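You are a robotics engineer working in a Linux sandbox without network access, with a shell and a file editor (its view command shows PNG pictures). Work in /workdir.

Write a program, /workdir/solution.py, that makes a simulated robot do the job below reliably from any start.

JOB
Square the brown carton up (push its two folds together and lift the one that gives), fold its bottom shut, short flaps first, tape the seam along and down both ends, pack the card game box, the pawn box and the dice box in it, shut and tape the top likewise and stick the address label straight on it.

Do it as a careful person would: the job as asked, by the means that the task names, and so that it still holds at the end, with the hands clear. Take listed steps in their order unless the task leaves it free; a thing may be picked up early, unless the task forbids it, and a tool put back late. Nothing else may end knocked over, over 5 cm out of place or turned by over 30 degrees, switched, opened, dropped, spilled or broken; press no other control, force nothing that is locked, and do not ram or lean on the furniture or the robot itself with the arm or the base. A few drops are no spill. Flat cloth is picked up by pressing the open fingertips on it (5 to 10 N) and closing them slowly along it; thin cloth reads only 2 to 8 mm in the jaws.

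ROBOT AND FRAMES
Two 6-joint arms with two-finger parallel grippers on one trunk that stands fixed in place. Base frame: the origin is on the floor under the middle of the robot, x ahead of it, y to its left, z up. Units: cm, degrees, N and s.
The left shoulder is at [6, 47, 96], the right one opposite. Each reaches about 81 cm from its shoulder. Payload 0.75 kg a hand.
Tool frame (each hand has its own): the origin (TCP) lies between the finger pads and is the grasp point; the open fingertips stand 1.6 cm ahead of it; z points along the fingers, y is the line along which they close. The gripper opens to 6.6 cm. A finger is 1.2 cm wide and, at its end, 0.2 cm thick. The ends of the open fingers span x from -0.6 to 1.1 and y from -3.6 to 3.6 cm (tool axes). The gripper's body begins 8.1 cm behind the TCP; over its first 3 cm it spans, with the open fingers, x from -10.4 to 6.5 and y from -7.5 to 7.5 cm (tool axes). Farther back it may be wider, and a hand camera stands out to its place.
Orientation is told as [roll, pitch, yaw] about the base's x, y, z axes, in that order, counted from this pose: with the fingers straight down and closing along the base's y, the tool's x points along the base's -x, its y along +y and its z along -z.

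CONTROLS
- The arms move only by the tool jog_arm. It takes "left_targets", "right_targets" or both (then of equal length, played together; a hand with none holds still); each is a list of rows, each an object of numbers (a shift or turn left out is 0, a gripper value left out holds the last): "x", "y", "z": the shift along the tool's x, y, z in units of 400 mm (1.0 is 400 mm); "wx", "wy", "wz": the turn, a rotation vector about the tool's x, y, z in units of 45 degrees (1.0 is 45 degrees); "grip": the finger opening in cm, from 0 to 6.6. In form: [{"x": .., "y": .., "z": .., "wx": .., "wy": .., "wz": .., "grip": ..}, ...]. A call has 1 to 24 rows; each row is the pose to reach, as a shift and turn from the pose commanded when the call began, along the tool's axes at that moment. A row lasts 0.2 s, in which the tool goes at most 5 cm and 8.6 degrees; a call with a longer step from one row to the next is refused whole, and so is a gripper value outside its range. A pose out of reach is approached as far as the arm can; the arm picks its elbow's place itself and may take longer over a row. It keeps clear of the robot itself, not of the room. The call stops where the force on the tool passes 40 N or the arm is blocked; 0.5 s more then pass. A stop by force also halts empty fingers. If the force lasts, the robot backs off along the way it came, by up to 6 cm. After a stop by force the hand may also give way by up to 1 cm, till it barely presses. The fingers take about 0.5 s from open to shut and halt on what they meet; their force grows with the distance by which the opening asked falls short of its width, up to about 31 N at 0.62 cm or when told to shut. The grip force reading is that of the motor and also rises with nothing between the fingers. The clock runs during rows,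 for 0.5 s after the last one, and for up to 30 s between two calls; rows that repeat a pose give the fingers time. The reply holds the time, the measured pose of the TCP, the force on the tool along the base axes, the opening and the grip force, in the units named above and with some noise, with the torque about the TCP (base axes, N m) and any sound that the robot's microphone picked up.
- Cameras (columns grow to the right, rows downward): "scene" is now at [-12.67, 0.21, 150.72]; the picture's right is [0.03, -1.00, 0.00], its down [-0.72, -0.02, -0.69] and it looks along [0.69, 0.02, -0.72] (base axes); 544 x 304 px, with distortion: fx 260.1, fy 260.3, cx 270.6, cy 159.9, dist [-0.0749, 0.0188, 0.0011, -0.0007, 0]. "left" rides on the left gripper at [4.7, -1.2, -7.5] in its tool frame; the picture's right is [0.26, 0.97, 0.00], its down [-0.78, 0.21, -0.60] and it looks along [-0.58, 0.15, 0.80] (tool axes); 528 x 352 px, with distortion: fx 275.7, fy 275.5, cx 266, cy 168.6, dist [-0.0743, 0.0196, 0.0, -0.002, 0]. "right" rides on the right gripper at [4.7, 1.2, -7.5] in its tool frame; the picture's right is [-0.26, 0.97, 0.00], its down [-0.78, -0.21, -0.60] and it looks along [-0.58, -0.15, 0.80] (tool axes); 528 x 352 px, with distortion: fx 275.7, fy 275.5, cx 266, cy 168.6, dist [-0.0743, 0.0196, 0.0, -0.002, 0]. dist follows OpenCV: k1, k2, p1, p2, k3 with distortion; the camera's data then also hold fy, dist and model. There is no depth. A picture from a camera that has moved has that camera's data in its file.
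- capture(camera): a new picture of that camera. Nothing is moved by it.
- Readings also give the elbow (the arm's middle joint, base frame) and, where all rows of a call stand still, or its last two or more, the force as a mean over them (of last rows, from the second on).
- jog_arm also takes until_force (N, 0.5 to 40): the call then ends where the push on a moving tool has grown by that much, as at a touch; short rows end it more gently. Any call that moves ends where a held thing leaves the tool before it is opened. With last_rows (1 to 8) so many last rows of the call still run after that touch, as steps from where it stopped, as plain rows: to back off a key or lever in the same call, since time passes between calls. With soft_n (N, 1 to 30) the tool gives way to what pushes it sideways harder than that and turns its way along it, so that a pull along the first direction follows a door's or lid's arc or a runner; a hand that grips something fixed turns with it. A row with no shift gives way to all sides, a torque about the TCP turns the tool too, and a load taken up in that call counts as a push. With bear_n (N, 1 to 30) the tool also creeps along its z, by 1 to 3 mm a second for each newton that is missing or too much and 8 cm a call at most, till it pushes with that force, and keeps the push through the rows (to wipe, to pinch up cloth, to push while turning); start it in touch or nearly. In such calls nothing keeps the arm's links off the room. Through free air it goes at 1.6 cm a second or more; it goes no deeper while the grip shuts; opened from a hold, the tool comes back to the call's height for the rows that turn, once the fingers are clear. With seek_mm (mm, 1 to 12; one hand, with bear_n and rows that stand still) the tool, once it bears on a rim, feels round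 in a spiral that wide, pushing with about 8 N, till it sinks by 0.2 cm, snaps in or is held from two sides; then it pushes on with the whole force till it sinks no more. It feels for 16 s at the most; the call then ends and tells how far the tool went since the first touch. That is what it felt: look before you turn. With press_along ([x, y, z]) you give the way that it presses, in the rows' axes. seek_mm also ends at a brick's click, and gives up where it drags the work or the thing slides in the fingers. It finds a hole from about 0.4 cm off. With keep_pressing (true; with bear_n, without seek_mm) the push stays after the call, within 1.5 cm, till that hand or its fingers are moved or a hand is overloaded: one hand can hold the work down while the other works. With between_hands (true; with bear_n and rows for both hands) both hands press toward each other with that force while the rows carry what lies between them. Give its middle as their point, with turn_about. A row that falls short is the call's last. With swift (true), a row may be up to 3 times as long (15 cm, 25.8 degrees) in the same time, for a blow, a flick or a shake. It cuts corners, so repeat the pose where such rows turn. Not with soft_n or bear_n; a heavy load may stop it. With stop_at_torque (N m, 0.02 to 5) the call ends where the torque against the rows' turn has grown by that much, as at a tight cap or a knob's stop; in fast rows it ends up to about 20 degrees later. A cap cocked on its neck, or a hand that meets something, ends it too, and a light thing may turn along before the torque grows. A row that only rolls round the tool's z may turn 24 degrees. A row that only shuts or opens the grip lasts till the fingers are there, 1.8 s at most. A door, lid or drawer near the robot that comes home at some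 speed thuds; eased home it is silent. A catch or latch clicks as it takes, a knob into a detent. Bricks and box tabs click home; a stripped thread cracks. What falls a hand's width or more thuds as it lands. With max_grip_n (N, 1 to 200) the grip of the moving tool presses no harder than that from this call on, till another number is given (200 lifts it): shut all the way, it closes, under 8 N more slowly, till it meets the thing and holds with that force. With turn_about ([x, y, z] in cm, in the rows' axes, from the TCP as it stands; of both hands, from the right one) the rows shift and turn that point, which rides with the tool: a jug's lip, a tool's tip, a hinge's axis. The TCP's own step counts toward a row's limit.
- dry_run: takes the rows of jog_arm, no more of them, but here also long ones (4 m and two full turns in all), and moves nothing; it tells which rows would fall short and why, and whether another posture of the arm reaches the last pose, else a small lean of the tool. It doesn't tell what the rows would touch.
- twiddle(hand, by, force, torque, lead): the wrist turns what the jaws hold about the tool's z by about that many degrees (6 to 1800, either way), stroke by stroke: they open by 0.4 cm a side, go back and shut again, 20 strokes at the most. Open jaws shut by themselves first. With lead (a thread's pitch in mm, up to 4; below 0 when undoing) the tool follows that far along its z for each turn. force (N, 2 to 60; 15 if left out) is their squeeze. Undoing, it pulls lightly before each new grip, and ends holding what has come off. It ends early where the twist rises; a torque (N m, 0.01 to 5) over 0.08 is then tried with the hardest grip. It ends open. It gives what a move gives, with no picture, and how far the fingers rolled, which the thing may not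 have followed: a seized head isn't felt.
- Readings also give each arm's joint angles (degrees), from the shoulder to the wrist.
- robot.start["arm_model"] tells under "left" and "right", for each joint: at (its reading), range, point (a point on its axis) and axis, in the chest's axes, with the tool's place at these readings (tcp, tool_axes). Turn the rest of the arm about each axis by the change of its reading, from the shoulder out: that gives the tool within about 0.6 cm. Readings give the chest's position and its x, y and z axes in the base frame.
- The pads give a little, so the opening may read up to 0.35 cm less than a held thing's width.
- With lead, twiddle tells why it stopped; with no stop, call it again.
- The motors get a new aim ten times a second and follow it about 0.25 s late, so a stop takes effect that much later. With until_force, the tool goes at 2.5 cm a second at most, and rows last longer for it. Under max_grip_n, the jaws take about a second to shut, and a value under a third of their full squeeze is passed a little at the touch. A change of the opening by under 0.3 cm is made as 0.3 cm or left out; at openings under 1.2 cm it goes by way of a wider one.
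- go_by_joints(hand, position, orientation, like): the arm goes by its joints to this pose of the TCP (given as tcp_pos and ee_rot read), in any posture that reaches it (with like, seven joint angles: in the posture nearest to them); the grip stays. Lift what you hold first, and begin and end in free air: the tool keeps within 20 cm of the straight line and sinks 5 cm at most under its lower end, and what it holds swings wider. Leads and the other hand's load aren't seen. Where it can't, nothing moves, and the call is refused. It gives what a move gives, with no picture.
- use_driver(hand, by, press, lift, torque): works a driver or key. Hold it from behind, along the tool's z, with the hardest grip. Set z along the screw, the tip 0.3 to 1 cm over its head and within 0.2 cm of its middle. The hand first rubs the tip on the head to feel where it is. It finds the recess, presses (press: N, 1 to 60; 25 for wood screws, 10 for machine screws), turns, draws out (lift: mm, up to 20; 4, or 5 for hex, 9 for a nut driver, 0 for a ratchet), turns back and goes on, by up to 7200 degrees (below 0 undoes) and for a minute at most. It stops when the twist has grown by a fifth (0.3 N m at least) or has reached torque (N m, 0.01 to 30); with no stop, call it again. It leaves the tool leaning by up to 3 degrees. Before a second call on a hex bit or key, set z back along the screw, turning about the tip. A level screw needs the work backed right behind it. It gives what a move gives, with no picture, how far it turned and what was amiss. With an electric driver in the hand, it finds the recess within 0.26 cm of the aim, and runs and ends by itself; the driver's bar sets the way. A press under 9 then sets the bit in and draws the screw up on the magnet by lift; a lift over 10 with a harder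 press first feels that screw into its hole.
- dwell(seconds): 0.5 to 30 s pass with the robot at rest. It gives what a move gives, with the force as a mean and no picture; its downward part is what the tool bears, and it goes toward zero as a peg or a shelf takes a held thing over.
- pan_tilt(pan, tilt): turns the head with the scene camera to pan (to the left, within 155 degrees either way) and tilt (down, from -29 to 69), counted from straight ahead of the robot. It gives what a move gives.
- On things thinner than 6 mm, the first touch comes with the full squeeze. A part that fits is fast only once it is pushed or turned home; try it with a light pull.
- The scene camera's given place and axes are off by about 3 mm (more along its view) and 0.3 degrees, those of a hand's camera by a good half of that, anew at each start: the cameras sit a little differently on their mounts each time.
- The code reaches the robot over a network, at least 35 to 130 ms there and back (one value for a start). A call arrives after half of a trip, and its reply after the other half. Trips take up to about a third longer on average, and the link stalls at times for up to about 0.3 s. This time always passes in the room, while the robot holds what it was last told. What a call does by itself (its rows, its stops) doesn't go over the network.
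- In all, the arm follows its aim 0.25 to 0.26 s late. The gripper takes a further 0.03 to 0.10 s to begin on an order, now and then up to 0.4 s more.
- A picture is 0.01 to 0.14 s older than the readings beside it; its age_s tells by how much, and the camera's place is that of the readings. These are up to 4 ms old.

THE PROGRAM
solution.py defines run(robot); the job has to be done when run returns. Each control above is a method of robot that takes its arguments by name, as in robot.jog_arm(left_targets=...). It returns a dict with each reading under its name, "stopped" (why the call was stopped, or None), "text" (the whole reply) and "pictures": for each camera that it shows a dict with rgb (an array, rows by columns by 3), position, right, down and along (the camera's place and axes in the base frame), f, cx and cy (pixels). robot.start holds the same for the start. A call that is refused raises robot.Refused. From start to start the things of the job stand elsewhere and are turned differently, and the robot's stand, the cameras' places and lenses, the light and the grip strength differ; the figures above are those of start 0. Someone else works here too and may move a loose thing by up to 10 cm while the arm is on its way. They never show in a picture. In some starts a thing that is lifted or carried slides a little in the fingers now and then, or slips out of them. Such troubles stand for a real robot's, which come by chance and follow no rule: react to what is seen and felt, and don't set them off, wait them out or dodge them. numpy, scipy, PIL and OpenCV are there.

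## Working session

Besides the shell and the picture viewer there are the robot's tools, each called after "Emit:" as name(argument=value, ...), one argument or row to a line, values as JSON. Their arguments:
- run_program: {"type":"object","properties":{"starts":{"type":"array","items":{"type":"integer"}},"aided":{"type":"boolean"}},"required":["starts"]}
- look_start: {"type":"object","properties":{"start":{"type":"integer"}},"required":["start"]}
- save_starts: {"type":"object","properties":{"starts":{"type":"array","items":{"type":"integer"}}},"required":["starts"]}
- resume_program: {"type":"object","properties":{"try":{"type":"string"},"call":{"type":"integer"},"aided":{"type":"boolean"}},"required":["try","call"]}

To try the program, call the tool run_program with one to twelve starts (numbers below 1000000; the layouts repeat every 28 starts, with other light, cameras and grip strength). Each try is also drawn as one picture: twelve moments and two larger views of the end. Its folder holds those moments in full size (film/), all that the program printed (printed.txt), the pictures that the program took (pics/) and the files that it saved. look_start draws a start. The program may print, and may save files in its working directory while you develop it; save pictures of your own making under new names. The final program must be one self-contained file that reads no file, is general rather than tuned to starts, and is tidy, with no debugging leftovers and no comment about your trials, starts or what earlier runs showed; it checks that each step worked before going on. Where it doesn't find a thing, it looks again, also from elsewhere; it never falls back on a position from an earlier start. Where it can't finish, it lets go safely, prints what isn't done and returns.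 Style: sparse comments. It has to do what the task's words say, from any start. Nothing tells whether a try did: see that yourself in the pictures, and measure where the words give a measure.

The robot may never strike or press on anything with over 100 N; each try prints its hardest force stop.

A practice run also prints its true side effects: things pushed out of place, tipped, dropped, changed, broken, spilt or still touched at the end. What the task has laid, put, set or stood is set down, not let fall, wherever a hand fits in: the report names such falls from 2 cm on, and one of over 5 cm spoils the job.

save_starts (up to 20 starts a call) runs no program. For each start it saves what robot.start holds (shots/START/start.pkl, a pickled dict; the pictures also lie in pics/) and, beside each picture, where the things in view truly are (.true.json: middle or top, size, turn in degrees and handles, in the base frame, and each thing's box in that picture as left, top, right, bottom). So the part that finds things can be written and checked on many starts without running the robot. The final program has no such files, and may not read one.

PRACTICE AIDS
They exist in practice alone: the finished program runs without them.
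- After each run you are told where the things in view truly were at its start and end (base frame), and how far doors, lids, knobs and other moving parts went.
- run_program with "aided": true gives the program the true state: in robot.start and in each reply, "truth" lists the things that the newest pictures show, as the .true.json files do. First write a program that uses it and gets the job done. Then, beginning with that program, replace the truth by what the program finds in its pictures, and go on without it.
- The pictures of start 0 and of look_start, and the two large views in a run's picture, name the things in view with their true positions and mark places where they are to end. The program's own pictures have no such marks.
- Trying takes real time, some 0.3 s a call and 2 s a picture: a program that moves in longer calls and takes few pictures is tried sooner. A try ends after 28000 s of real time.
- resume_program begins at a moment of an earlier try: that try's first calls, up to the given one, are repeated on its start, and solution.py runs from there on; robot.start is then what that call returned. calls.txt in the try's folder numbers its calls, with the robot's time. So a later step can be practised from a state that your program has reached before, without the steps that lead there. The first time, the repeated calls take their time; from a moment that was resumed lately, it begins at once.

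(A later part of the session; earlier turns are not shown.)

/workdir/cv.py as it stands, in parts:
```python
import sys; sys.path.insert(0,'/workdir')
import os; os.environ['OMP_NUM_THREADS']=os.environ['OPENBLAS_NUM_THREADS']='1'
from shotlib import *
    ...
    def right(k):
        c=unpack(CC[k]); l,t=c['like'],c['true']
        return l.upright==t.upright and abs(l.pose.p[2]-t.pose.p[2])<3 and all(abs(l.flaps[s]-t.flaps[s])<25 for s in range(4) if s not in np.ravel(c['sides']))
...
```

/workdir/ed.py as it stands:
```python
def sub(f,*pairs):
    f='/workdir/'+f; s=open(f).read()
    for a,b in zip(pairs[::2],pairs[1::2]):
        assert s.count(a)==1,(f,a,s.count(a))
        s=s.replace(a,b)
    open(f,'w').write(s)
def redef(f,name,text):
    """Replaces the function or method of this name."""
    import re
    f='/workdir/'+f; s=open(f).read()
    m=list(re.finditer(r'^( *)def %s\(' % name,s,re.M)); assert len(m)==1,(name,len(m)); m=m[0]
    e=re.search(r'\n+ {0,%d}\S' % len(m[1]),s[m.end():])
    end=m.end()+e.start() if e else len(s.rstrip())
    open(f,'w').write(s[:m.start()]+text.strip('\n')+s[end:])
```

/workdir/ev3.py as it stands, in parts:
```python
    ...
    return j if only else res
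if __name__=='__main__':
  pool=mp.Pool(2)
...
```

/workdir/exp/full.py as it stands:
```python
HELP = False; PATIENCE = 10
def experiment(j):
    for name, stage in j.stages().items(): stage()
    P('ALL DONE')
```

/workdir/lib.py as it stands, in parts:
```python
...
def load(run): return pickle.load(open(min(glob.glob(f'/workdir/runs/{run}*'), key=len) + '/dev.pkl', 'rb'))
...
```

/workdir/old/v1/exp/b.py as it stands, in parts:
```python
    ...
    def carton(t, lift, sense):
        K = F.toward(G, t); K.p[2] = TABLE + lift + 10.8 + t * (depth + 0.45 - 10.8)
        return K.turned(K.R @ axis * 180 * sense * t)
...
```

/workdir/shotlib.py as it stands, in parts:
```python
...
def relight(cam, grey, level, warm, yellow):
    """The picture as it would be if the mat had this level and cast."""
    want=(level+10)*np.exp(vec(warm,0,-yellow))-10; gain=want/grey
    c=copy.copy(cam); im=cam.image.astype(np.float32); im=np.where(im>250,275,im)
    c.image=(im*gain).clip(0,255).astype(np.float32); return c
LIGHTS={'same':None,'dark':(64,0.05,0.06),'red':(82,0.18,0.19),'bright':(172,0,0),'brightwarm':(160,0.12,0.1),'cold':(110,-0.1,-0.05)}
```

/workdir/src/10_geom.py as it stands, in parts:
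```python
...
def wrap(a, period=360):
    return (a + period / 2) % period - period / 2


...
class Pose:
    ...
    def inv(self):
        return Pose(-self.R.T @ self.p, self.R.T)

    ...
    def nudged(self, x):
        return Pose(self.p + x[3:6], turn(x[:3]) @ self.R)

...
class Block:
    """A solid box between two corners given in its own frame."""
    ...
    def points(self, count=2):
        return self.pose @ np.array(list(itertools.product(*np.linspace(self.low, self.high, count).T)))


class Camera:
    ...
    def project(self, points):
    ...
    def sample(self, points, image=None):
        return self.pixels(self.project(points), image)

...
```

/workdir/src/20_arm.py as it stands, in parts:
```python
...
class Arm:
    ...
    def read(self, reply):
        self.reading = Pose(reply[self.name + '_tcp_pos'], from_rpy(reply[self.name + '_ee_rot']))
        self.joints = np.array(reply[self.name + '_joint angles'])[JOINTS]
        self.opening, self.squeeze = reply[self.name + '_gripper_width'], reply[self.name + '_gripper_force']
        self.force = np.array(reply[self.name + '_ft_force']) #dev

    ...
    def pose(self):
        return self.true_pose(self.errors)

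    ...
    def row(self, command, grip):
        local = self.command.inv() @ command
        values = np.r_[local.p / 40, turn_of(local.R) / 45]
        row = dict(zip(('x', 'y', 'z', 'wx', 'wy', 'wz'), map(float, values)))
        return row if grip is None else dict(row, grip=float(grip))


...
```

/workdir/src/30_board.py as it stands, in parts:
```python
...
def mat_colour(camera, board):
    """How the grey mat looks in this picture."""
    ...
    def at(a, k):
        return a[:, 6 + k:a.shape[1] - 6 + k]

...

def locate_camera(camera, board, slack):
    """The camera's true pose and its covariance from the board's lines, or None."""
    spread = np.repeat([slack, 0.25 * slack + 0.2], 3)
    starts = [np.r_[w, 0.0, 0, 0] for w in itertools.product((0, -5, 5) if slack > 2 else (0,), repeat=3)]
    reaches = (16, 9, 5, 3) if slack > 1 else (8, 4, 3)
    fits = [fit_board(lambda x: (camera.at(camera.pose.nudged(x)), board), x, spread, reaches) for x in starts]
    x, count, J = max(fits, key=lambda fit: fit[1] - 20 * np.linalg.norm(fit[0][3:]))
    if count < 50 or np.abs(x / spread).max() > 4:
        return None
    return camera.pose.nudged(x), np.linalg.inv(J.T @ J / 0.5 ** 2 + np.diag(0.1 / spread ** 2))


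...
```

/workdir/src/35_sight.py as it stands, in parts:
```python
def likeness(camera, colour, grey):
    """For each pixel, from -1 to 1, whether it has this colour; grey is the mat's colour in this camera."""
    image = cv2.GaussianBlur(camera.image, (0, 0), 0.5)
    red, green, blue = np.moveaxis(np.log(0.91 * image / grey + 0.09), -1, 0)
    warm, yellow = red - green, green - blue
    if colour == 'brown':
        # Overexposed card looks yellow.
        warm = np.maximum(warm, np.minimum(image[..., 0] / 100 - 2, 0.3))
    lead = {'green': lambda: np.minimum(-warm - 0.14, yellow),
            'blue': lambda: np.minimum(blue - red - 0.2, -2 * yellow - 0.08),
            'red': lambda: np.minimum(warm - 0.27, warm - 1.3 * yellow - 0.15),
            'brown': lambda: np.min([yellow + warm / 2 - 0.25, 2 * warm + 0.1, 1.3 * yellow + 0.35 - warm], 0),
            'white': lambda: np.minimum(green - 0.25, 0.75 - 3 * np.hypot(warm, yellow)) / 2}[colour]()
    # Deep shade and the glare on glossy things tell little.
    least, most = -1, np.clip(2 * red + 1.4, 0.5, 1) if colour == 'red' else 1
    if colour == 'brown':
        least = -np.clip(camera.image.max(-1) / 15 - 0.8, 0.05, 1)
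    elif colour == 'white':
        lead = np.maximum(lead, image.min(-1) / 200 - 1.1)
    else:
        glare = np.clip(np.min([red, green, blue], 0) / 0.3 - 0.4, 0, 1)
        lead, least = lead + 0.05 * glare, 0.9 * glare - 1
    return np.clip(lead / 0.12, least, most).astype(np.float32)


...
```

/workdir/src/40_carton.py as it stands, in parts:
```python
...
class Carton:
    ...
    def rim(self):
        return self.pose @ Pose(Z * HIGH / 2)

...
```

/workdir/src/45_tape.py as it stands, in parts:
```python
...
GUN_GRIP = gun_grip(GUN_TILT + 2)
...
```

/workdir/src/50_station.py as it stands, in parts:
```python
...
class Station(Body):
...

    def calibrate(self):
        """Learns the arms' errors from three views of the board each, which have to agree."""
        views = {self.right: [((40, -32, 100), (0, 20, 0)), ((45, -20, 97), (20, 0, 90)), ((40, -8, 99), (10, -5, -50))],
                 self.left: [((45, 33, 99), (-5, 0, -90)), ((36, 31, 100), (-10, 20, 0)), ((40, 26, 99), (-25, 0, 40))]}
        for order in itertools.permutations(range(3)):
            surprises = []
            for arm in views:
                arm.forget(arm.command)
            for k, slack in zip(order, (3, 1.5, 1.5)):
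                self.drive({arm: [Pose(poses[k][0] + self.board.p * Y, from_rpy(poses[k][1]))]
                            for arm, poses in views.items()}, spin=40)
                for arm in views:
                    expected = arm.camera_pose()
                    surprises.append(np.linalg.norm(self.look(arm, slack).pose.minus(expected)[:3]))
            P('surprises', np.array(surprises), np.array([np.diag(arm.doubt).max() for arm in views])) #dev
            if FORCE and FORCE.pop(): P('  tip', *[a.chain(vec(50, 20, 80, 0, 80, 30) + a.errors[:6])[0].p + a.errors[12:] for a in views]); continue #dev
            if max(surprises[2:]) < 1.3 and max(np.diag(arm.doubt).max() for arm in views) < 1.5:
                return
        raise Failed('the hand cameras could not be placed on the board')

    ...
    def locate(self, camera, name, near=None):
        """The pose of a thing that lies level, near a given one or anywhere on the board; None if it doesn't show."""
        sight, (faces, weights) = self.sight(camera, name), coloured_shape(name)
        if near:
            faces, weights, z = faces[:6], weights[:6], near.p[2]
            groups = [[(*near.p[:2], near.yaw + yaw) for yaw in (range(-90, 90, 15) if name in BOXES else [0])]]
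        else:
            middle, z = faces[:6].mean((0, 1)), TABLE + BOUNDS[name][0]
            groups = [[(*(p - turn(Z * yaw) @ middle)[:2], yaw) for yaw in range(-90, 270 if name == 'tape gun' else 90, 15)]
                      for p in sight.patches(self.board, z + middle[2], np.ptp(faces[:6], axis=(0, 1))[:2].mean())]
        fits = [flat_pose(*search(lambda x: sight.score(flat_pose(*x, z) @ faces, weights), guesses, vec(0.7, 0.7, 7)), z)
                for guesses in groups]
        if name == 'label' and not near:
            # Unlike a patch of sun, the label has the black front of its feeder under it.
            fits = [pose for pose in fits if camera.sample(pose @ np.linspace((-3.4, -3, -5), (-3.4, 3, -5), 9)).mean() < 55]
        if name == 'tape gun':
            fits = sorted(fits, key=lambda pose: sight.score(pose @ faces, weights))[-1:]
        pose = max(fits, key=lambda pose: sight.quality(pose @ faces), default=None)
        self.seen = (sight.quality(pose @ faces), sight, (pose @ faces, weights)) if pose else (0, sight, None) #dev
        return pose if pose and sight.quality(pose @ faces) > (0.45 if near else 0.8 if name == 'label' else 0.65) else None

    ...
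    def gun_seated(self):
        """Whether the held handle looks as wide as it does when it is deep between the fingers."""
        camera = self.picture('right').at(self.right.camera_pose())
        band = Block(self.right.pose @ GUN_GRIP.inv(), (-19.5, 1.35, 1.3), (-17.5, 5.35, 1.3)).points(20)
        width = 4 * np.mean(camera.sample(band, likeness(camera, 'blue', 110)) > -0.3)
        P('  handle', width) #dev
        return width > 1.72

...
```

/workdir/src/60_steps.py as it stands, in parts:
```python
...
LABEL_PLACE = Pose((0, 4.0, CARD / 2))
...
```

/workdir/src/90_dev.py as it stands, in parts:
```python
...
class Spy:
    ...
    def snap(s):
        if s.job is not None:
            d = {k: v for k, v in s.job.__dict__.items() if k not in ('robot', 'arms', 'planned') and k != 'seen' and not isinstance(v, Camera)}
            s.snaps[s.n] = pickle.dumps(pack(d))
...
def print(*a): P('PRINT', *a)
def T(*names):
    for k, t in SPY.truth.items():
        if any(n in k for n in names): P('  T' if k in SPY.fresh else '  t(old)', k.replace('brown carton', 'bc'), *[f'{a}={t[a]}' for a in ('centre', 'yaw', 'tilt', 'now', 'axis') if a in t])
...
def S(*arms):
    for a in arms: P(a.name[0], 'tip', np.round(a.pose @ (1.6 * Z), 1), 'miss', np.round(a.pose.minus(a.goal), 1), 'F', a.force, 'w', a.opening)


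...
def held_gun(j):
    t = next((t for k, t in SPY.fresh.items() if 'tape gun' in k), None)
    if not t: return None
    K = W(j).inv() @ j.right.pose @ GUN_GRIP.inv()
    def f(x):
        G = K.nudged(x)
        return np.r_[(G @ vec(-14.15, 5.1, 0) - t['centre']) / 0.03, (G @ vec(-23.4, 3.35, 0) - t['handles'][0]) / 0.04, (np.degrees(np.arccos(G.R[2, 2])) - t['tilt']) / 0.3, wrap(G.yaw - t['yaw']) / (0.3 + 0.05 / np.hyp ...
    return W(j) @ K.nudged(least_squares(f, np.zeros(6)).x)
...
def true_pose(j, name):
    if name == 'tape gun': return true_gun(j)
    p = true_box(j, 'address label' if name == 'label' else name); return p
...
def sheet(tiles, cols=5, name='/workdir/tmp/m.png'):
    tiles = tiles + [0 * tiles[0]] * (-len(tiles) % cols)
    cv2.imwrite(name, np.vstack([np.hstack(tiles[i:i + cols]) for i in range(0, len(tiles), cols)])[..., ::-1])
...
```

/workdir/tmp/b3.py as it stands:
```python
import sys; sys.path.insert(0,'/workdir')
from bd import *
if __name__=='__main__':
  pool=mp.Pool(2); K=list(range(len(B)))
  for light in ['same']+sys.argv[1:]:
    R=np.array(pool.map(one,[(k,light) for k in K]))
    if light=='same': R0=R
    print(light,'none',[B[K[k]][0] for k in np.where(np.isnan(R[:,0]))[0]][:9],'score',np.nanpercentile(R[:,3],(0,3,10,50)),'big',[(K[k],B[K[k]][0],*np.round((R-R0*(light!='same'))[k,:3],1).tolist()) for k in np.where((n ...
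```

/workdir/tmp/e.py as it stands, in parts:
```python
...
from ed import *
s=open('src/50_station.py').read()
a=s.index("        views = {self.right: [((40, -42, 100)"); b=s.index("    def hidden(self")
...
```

```bash
cd /workdir && cat > tmp/g.py <<'E'
import sys; sys.path.insert(0,'/workdir')
from shotlib import *
R=[];T=[]
for path in sorted(glob.glob('runs/0[789]*_start*')):
    run=os.path.basename(path)
    try: ns=[int(n) for n in re.findall(r'\[(\d+)\] +handle',open(path+'/log.txt').read())]
    except Exception: continue
    for n in ns:
        j,cam=snap(run,n); band = Block(j.right.pose @ GUN_GRIP.inv(), (-19.5, 1.35, 1.3), (-17.5, 5.35, 1.3)).points(20)
        w=lambda c,g: 4*np.mean(c.sample(band,likeness(c,'blue',g))>-0.3)
        G=held_gun(j); d = GUN_GRIP @ j.right.pose.inv() @ G if G else Pose((np.nan,)*3)
        R.append([int(run[:3]),int(run[9:]),n,w(cam,110),w(cam,mat_colour(cam,j.board)),*d.p,j.right.opening])
        im=cam.image.astype(np.uint8).copy()
        for p,e in zip(cam.project(band[::20]),cam.sample(band[::20],likeness(cam,'blue',mat_colour(cam,j.board)))):
            if e>-0.3: cv2.circle(im,tuple(p.astype(int).tolist()),1,(255,0,0),-1)
        T.append(cv2.resize(im,(300,200),interpolation=cv2.INTER_AREA))
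R=np.array(R); o=np.argsort(R[:,4]); print(len(R)); print(R[o[:12]]); print(np.percentile(R[:,3:5],(10,50,90,100),axis=0)); sheet([T[k] for k in [*o[:8],*o[-2:]]])
E
python3 tmp/g.py
```

```text
68
[[ 93.    93.   436.     0.85   0.87  -0.23  -0.39  -3.05   2.17]
 [ 97.   126.   522.     2.03   1.99  -0.32  -0.04  -0.17   2.16]
 [ 97.   126.   612.     1.96   1.99  -0.49  -0.14  -0.27   2.16]
 [ 93.    92.   448.     2.     2.    -0.03   0.06   0.24   2.18]
 [ 97.   123.   133.     2.     2.    -0.38  -0.48   0.03   2.16]
 [ 97.   121.   442.     2.     2.    -0.06  -0.19  -0.06   2.17]
 [ 93.    98.   134.     2.     2.    -0.32   0.03  -0.47   2.16]
 [ 97.   126.   703.     2.02   2.    -0.24  -0.03  -0.35   2.16]
 [ 97.   121.   133.     2.     2.    -0.27  -0.37  -0.28   2.17]
 [ 97.   123.   436.     2.     2.    -0.29  -0.46   0.28   2.16]
 [ 95.   114.   457.     2.01   2.01  -0.52  -0.26  -0.23   2.17]
 [ 93.    93.   133.     2.02   2.03  -0.05  -0.27   0.22   2.17]]
[[2.   2.  ]
 [2.15 2.17]
 [2.25 2.27]
 [2.5  2.34]]
```

View /workdir/tmp/m.png

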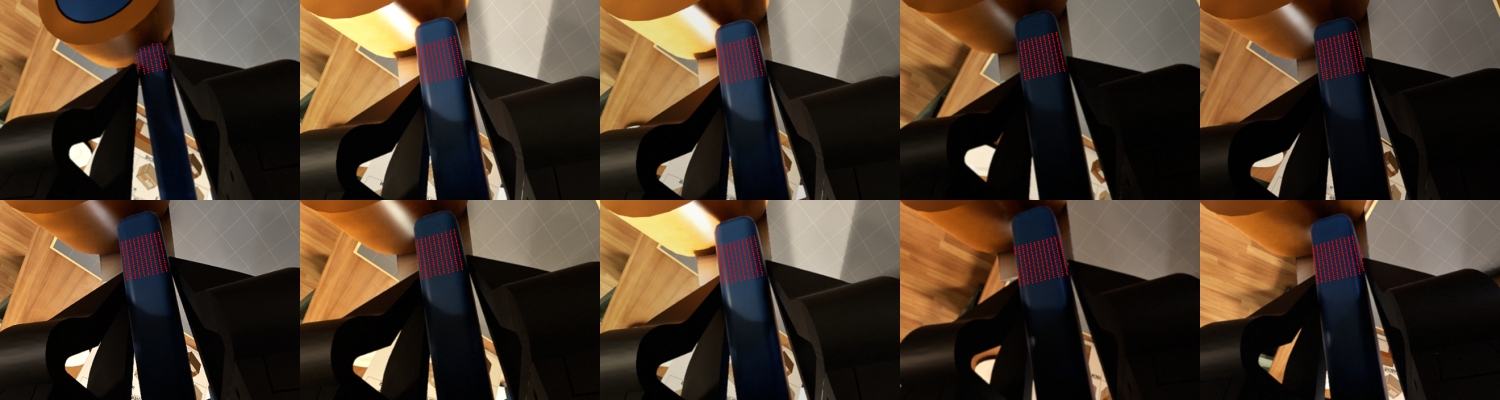

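```bash
cd /workdir && export MALLOC_MMAP_THRESHOLD_=1000000000 MALLOC_TRIM_THRESHOLD_=1000000000; cat > tmp/l.py <<'E'
import sys; sys.path.insert(0,'/workdir')
from shotlib import *
R=[];S=[]
for path in sorted(glob.glob('runs/09[357]_start*')+glob.glob('runs/08[379]_start*')):
    run=os.path.basename(path); d=load(run)
    ns=[e['n'] for e in d['log'] if e['fn'][-2]=='label_on_carton' and e['n'] in d['pics']]
    for n in ns[-1:]:
        j,cam=snap(run,n); row=[]; g=mat_colour(cam,j.board)
        for l in LIGHTS.values():
            c=relight(cam,g,*l) if l else cam; p=j.locate(c,'label',j.carton.rim@LABEL_PLACE)
            row+=[j.seen[0],abs(wrap(p.yaw-true_pose(j,'label').yaw,180)) if p else 99]
            if not l: L=np.log(0.91*cam.sample(Block(p,(-4,-2.5,0),(4,2.5,0)).points(9))/g+0.09); S.append(np.median(np.c_[L[:,1],-np.diff(L)],0))
        R.append(row)
print(len(R),list(LIGHTS)); print(np.percentile(R,(0,10,50,90,100),axis=0)); print(np.percentile(S,(0,10,50,90,100),axis=0).T)
E
python3 tmp/l.py;  python3 - <<'E'
from ed import *
sub('src/35_sight.py',"np.minimum(green - 0.25, 0.75 - 3 * np.hypot(warm, yellow)) / 2","np.minimum(green - 0.25, 0.75 - 3 * np.hypot(warm, yellow + 0.05)) / 2")
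sub('src/50_station.py',"likeness(camera, 'blue', 110)","likeness(camera, 'blue', mat_colour(camera, self.board))")
sub('src/50_station.py',"""            fits = [pose for pose in fits if camera.sample(pose @ np.linspace((-3.4, -3, -5), (-3.4, 3, -5), 9)).mean() < 55]
""","""            front = np.linspace((-3.4, -3, -5), (-3.4, 3, -5), 9)
            fits = [pose for pose in fits if np.mean(camera.sample(pose @ front) / mat_colour(camera, self.board)) < 0.5]
""")
E
python3 tmp/l.py
```

```text
58 ['same', 'dark', 'red', 'bright', 'brightwarm', 'cold']
[[0.83 0.02 0.84 0.01 0.84 0.   0.64 0.01 0.71 0.   0.84 0.01]
 [0.92 0.1  0.93 0.08 0.93 0.07 0.83 0.08 0.83 0.05 0.93 0.1 ]
 [1.   0.36 1.   0.4  1.   0.42 1.   0.42 1.   0.44 1.   0.5 ]
 [1.   0.91 1.   1.02 1.   0.96 1.   1.31 1.   1.06 1.   1.08]
 [1.   1.28 1.   1.46 1.   1.47 1.   3.01 1.   1.52 1.   1.47]]
[[ 0.42  0.57  0.71  0.82  0.94]
 [-0.09 -0.07 -0.03  0.    0.03]
 [-0.1  -0.07 -0.03 -0.    0.04]]
58 ['same', 'dark', 'red', 'bright', 'brightwarm', 'cold']
[[0.87 0.02 0.87 0.02 0.87 0.   0.66 0.   0.78 0.01 0.87 0.01]
 [0.99 0.09 0.99 0.12 0.99 0.11 0.83 0.09 0.91 0.14 0.99 0.06]
 [1.   0.43 1.   0.34 1.   0.39 1.   0.42 1.   0.49 1.   0.44]
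 [1.   0.96 1.   0.82 1.   0.95 1.   1.25 1.   0.96 1.   0.94]
 [1.   1.45 1.   1.27 1.   1.27 1.   2.95 1.   1.77 1.   1.33]]
[[ 0.42  0.57  0.71  0.82  0.95]
 [-0.09 -0.07 -0.03  0.    0.03]
 [-0.1  -0.07 -0.03 -0.    0.04]]
```

```bash
cd /workdir && export MALLOC_MMAP_THRESHOLD_=1000000000 MALLOC_TRIM_THRESHOLD_=1000000000; cat > tmp/h.py <<'E'
import sys; sys.path.insert(0,'/workdir')
import os; os.environ['OMP_NUM_THREADS']=os.environ['OPENBLAS_NUM_THREADS']='1'
from shotlib import *
import multiprocessing as mp
cv2.setNumThreads(1)
OLD={}; exec(''.join(open(f'/workdir/old/src_097/{f}').read() for f in ('10_geom.py','30_board.py')),OLD)
def one(path):
    run=os.path.basename(path); d=load(run); R=[]; rng=np.random.default_rng(1)
    for e in d['log']:
        n=e['n']
        if n not in d['pics'] or 'look' not in e['fn'] or n+1 not in d['snaps']: continue
        j,cam=snap(run,n); cal='calibrate' in e['fn']; slack=1.5 if cal else 0.7
        c0=cam.at(cam.pose.nudged(rng.normal(size=6)*np.repeat([0.4*slack,0.15],3))); g=mat_colour(cam,j.board)
        o=OLD['locate_camera'](c0,j.board,slack); row=[cal,o is not None]
        probe=cam.pose.inv()@(cam.pose@(22*Z))
        for l in LIGHTS.values():
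            f=locate_camera(relight(c0,g,*l) if l else c0,j.board,slack)
            row.append(np.linalg.norm((f[0]@probe-(o[0] if o else cam.pose)@probe)[:2]) if f else np.nan)
        R.append(row+[int(run[9:]),n])
    return R
if __name__=='__main__':
    R=np.array([r for rs in mp.Pool(2).map(one,sorted(glob.glob('runs/09[37]_start*'))) for r in rs],float)
    for cal in (1,0):
        A=R[R[:,0]==cal]; print(len(A),'old found',A[:,1].sum(),'new',np.isfinite(A[:,2:8]).sum(0)); print(np.nanpercentile(A[:,2:8],(50,95,100),axis=0)); print(A[np.argsort(-np.nan_to_num(A[:,2]))[:3]])
E
time python3 tmp/h.py
```

```text
66 old found 66.0 new [66 66 66 66 66 66]
[[0.01 0.01 0.01 0.04 0.05 0.01]
 [0.02 0.02 0.02 0.09 0.11 0.02]
 [0.02 0.03 0.03 0.12 0.27 0.03]]
[[  1.     1.     0.02   0.02   0.02   0.07   0.08   0.02 121.     9.  ]
 [  1.     1.     0.02   0.02   0.02   0.04   0.04   0.02 118.    15.  ]
 [  1.     1.     0.02   0.02   0.02   0.04   0.05   0.02 127.    12.  ]]
264 old found 263.0 new [264 264 264 263 263 264]
[[0.   0.   0.   0.02 0.03 0.  ]
 [0.01 0.02 0.02 0.09 0.1  0.03]
 [0.17 0.19 0.14 0.22 0.35 0.2 ]]
[[  0.     1.     0.17   0.19   0.14   0.17   0.35   0.2   90.   321.  ]
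 [  0.     0.     0.08   0.08   0.08   0.1    0.1    0.08  90.   309.  ]
 [  0.     1.     0.04   0.04   0.04   0.03   0.05   0.03  95.    15.  ]]
real	1m28.299s
user	2m40.530s
sys	0m0.724s
```

```bash
cd /workdir && export MALLOC_MMAP_THRESHOLD_=1000000000 MALLOC_TRIM_THRESHOLD_=1000000000
./mk exp/full.py; cat dryall; ./dryall 3 8 | grep -v "^1[0-9][0-9] right\|finger finger fold_long" | tail; cp -r src old/src_098
```

```text
#!/bin/bash
cd /workdir; export OMP_NUM_THREADS=1 OPENBLAS_NUM_THREADS=1
echo ${@:-$(seq 0 19)} | tr ' ' '\n' | xargs -P2 -I{} sh -c 'LAYOUT={} python3 dry.py > tmp/dry_{}.txt 2>&1'
for n in ${@:-$(seq 0 19)}; do echo "== $n $(grep -h "shift\|gun (\|steepest" tmp/dry$n/log.txt | cut -d" " -f2- | tr "\n" " ")"; grep -v "^left\|^right\|^ok\|gun tape\|gun hover\|gun press\|make_way\|^  \|^Trace\|^ time" tmp/dry_$n.txt | sed 's/ work / /; s/NEAR //' | cut -c1-110; grep -A99 Trace tmp/dry_$n.txt | grep -o "in [a-z_]*$" | tr '\n' ' '; done
== 3 shift 6 lean (15, 0) gun (0, 0) gun (0, 0) gun (0, 0) gun (0, 0) gun (0, 0) gun (0, 0) gun (0, 0) gun (0, 0) 
== 8 shift 6.99 lean (0, 5) gun (0, 0) gun (0, 0) gun (0, 0) gun (0, 0) gun (0, 0) gun (0, 0) gun (0, 0) gun (0, 0) 
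```

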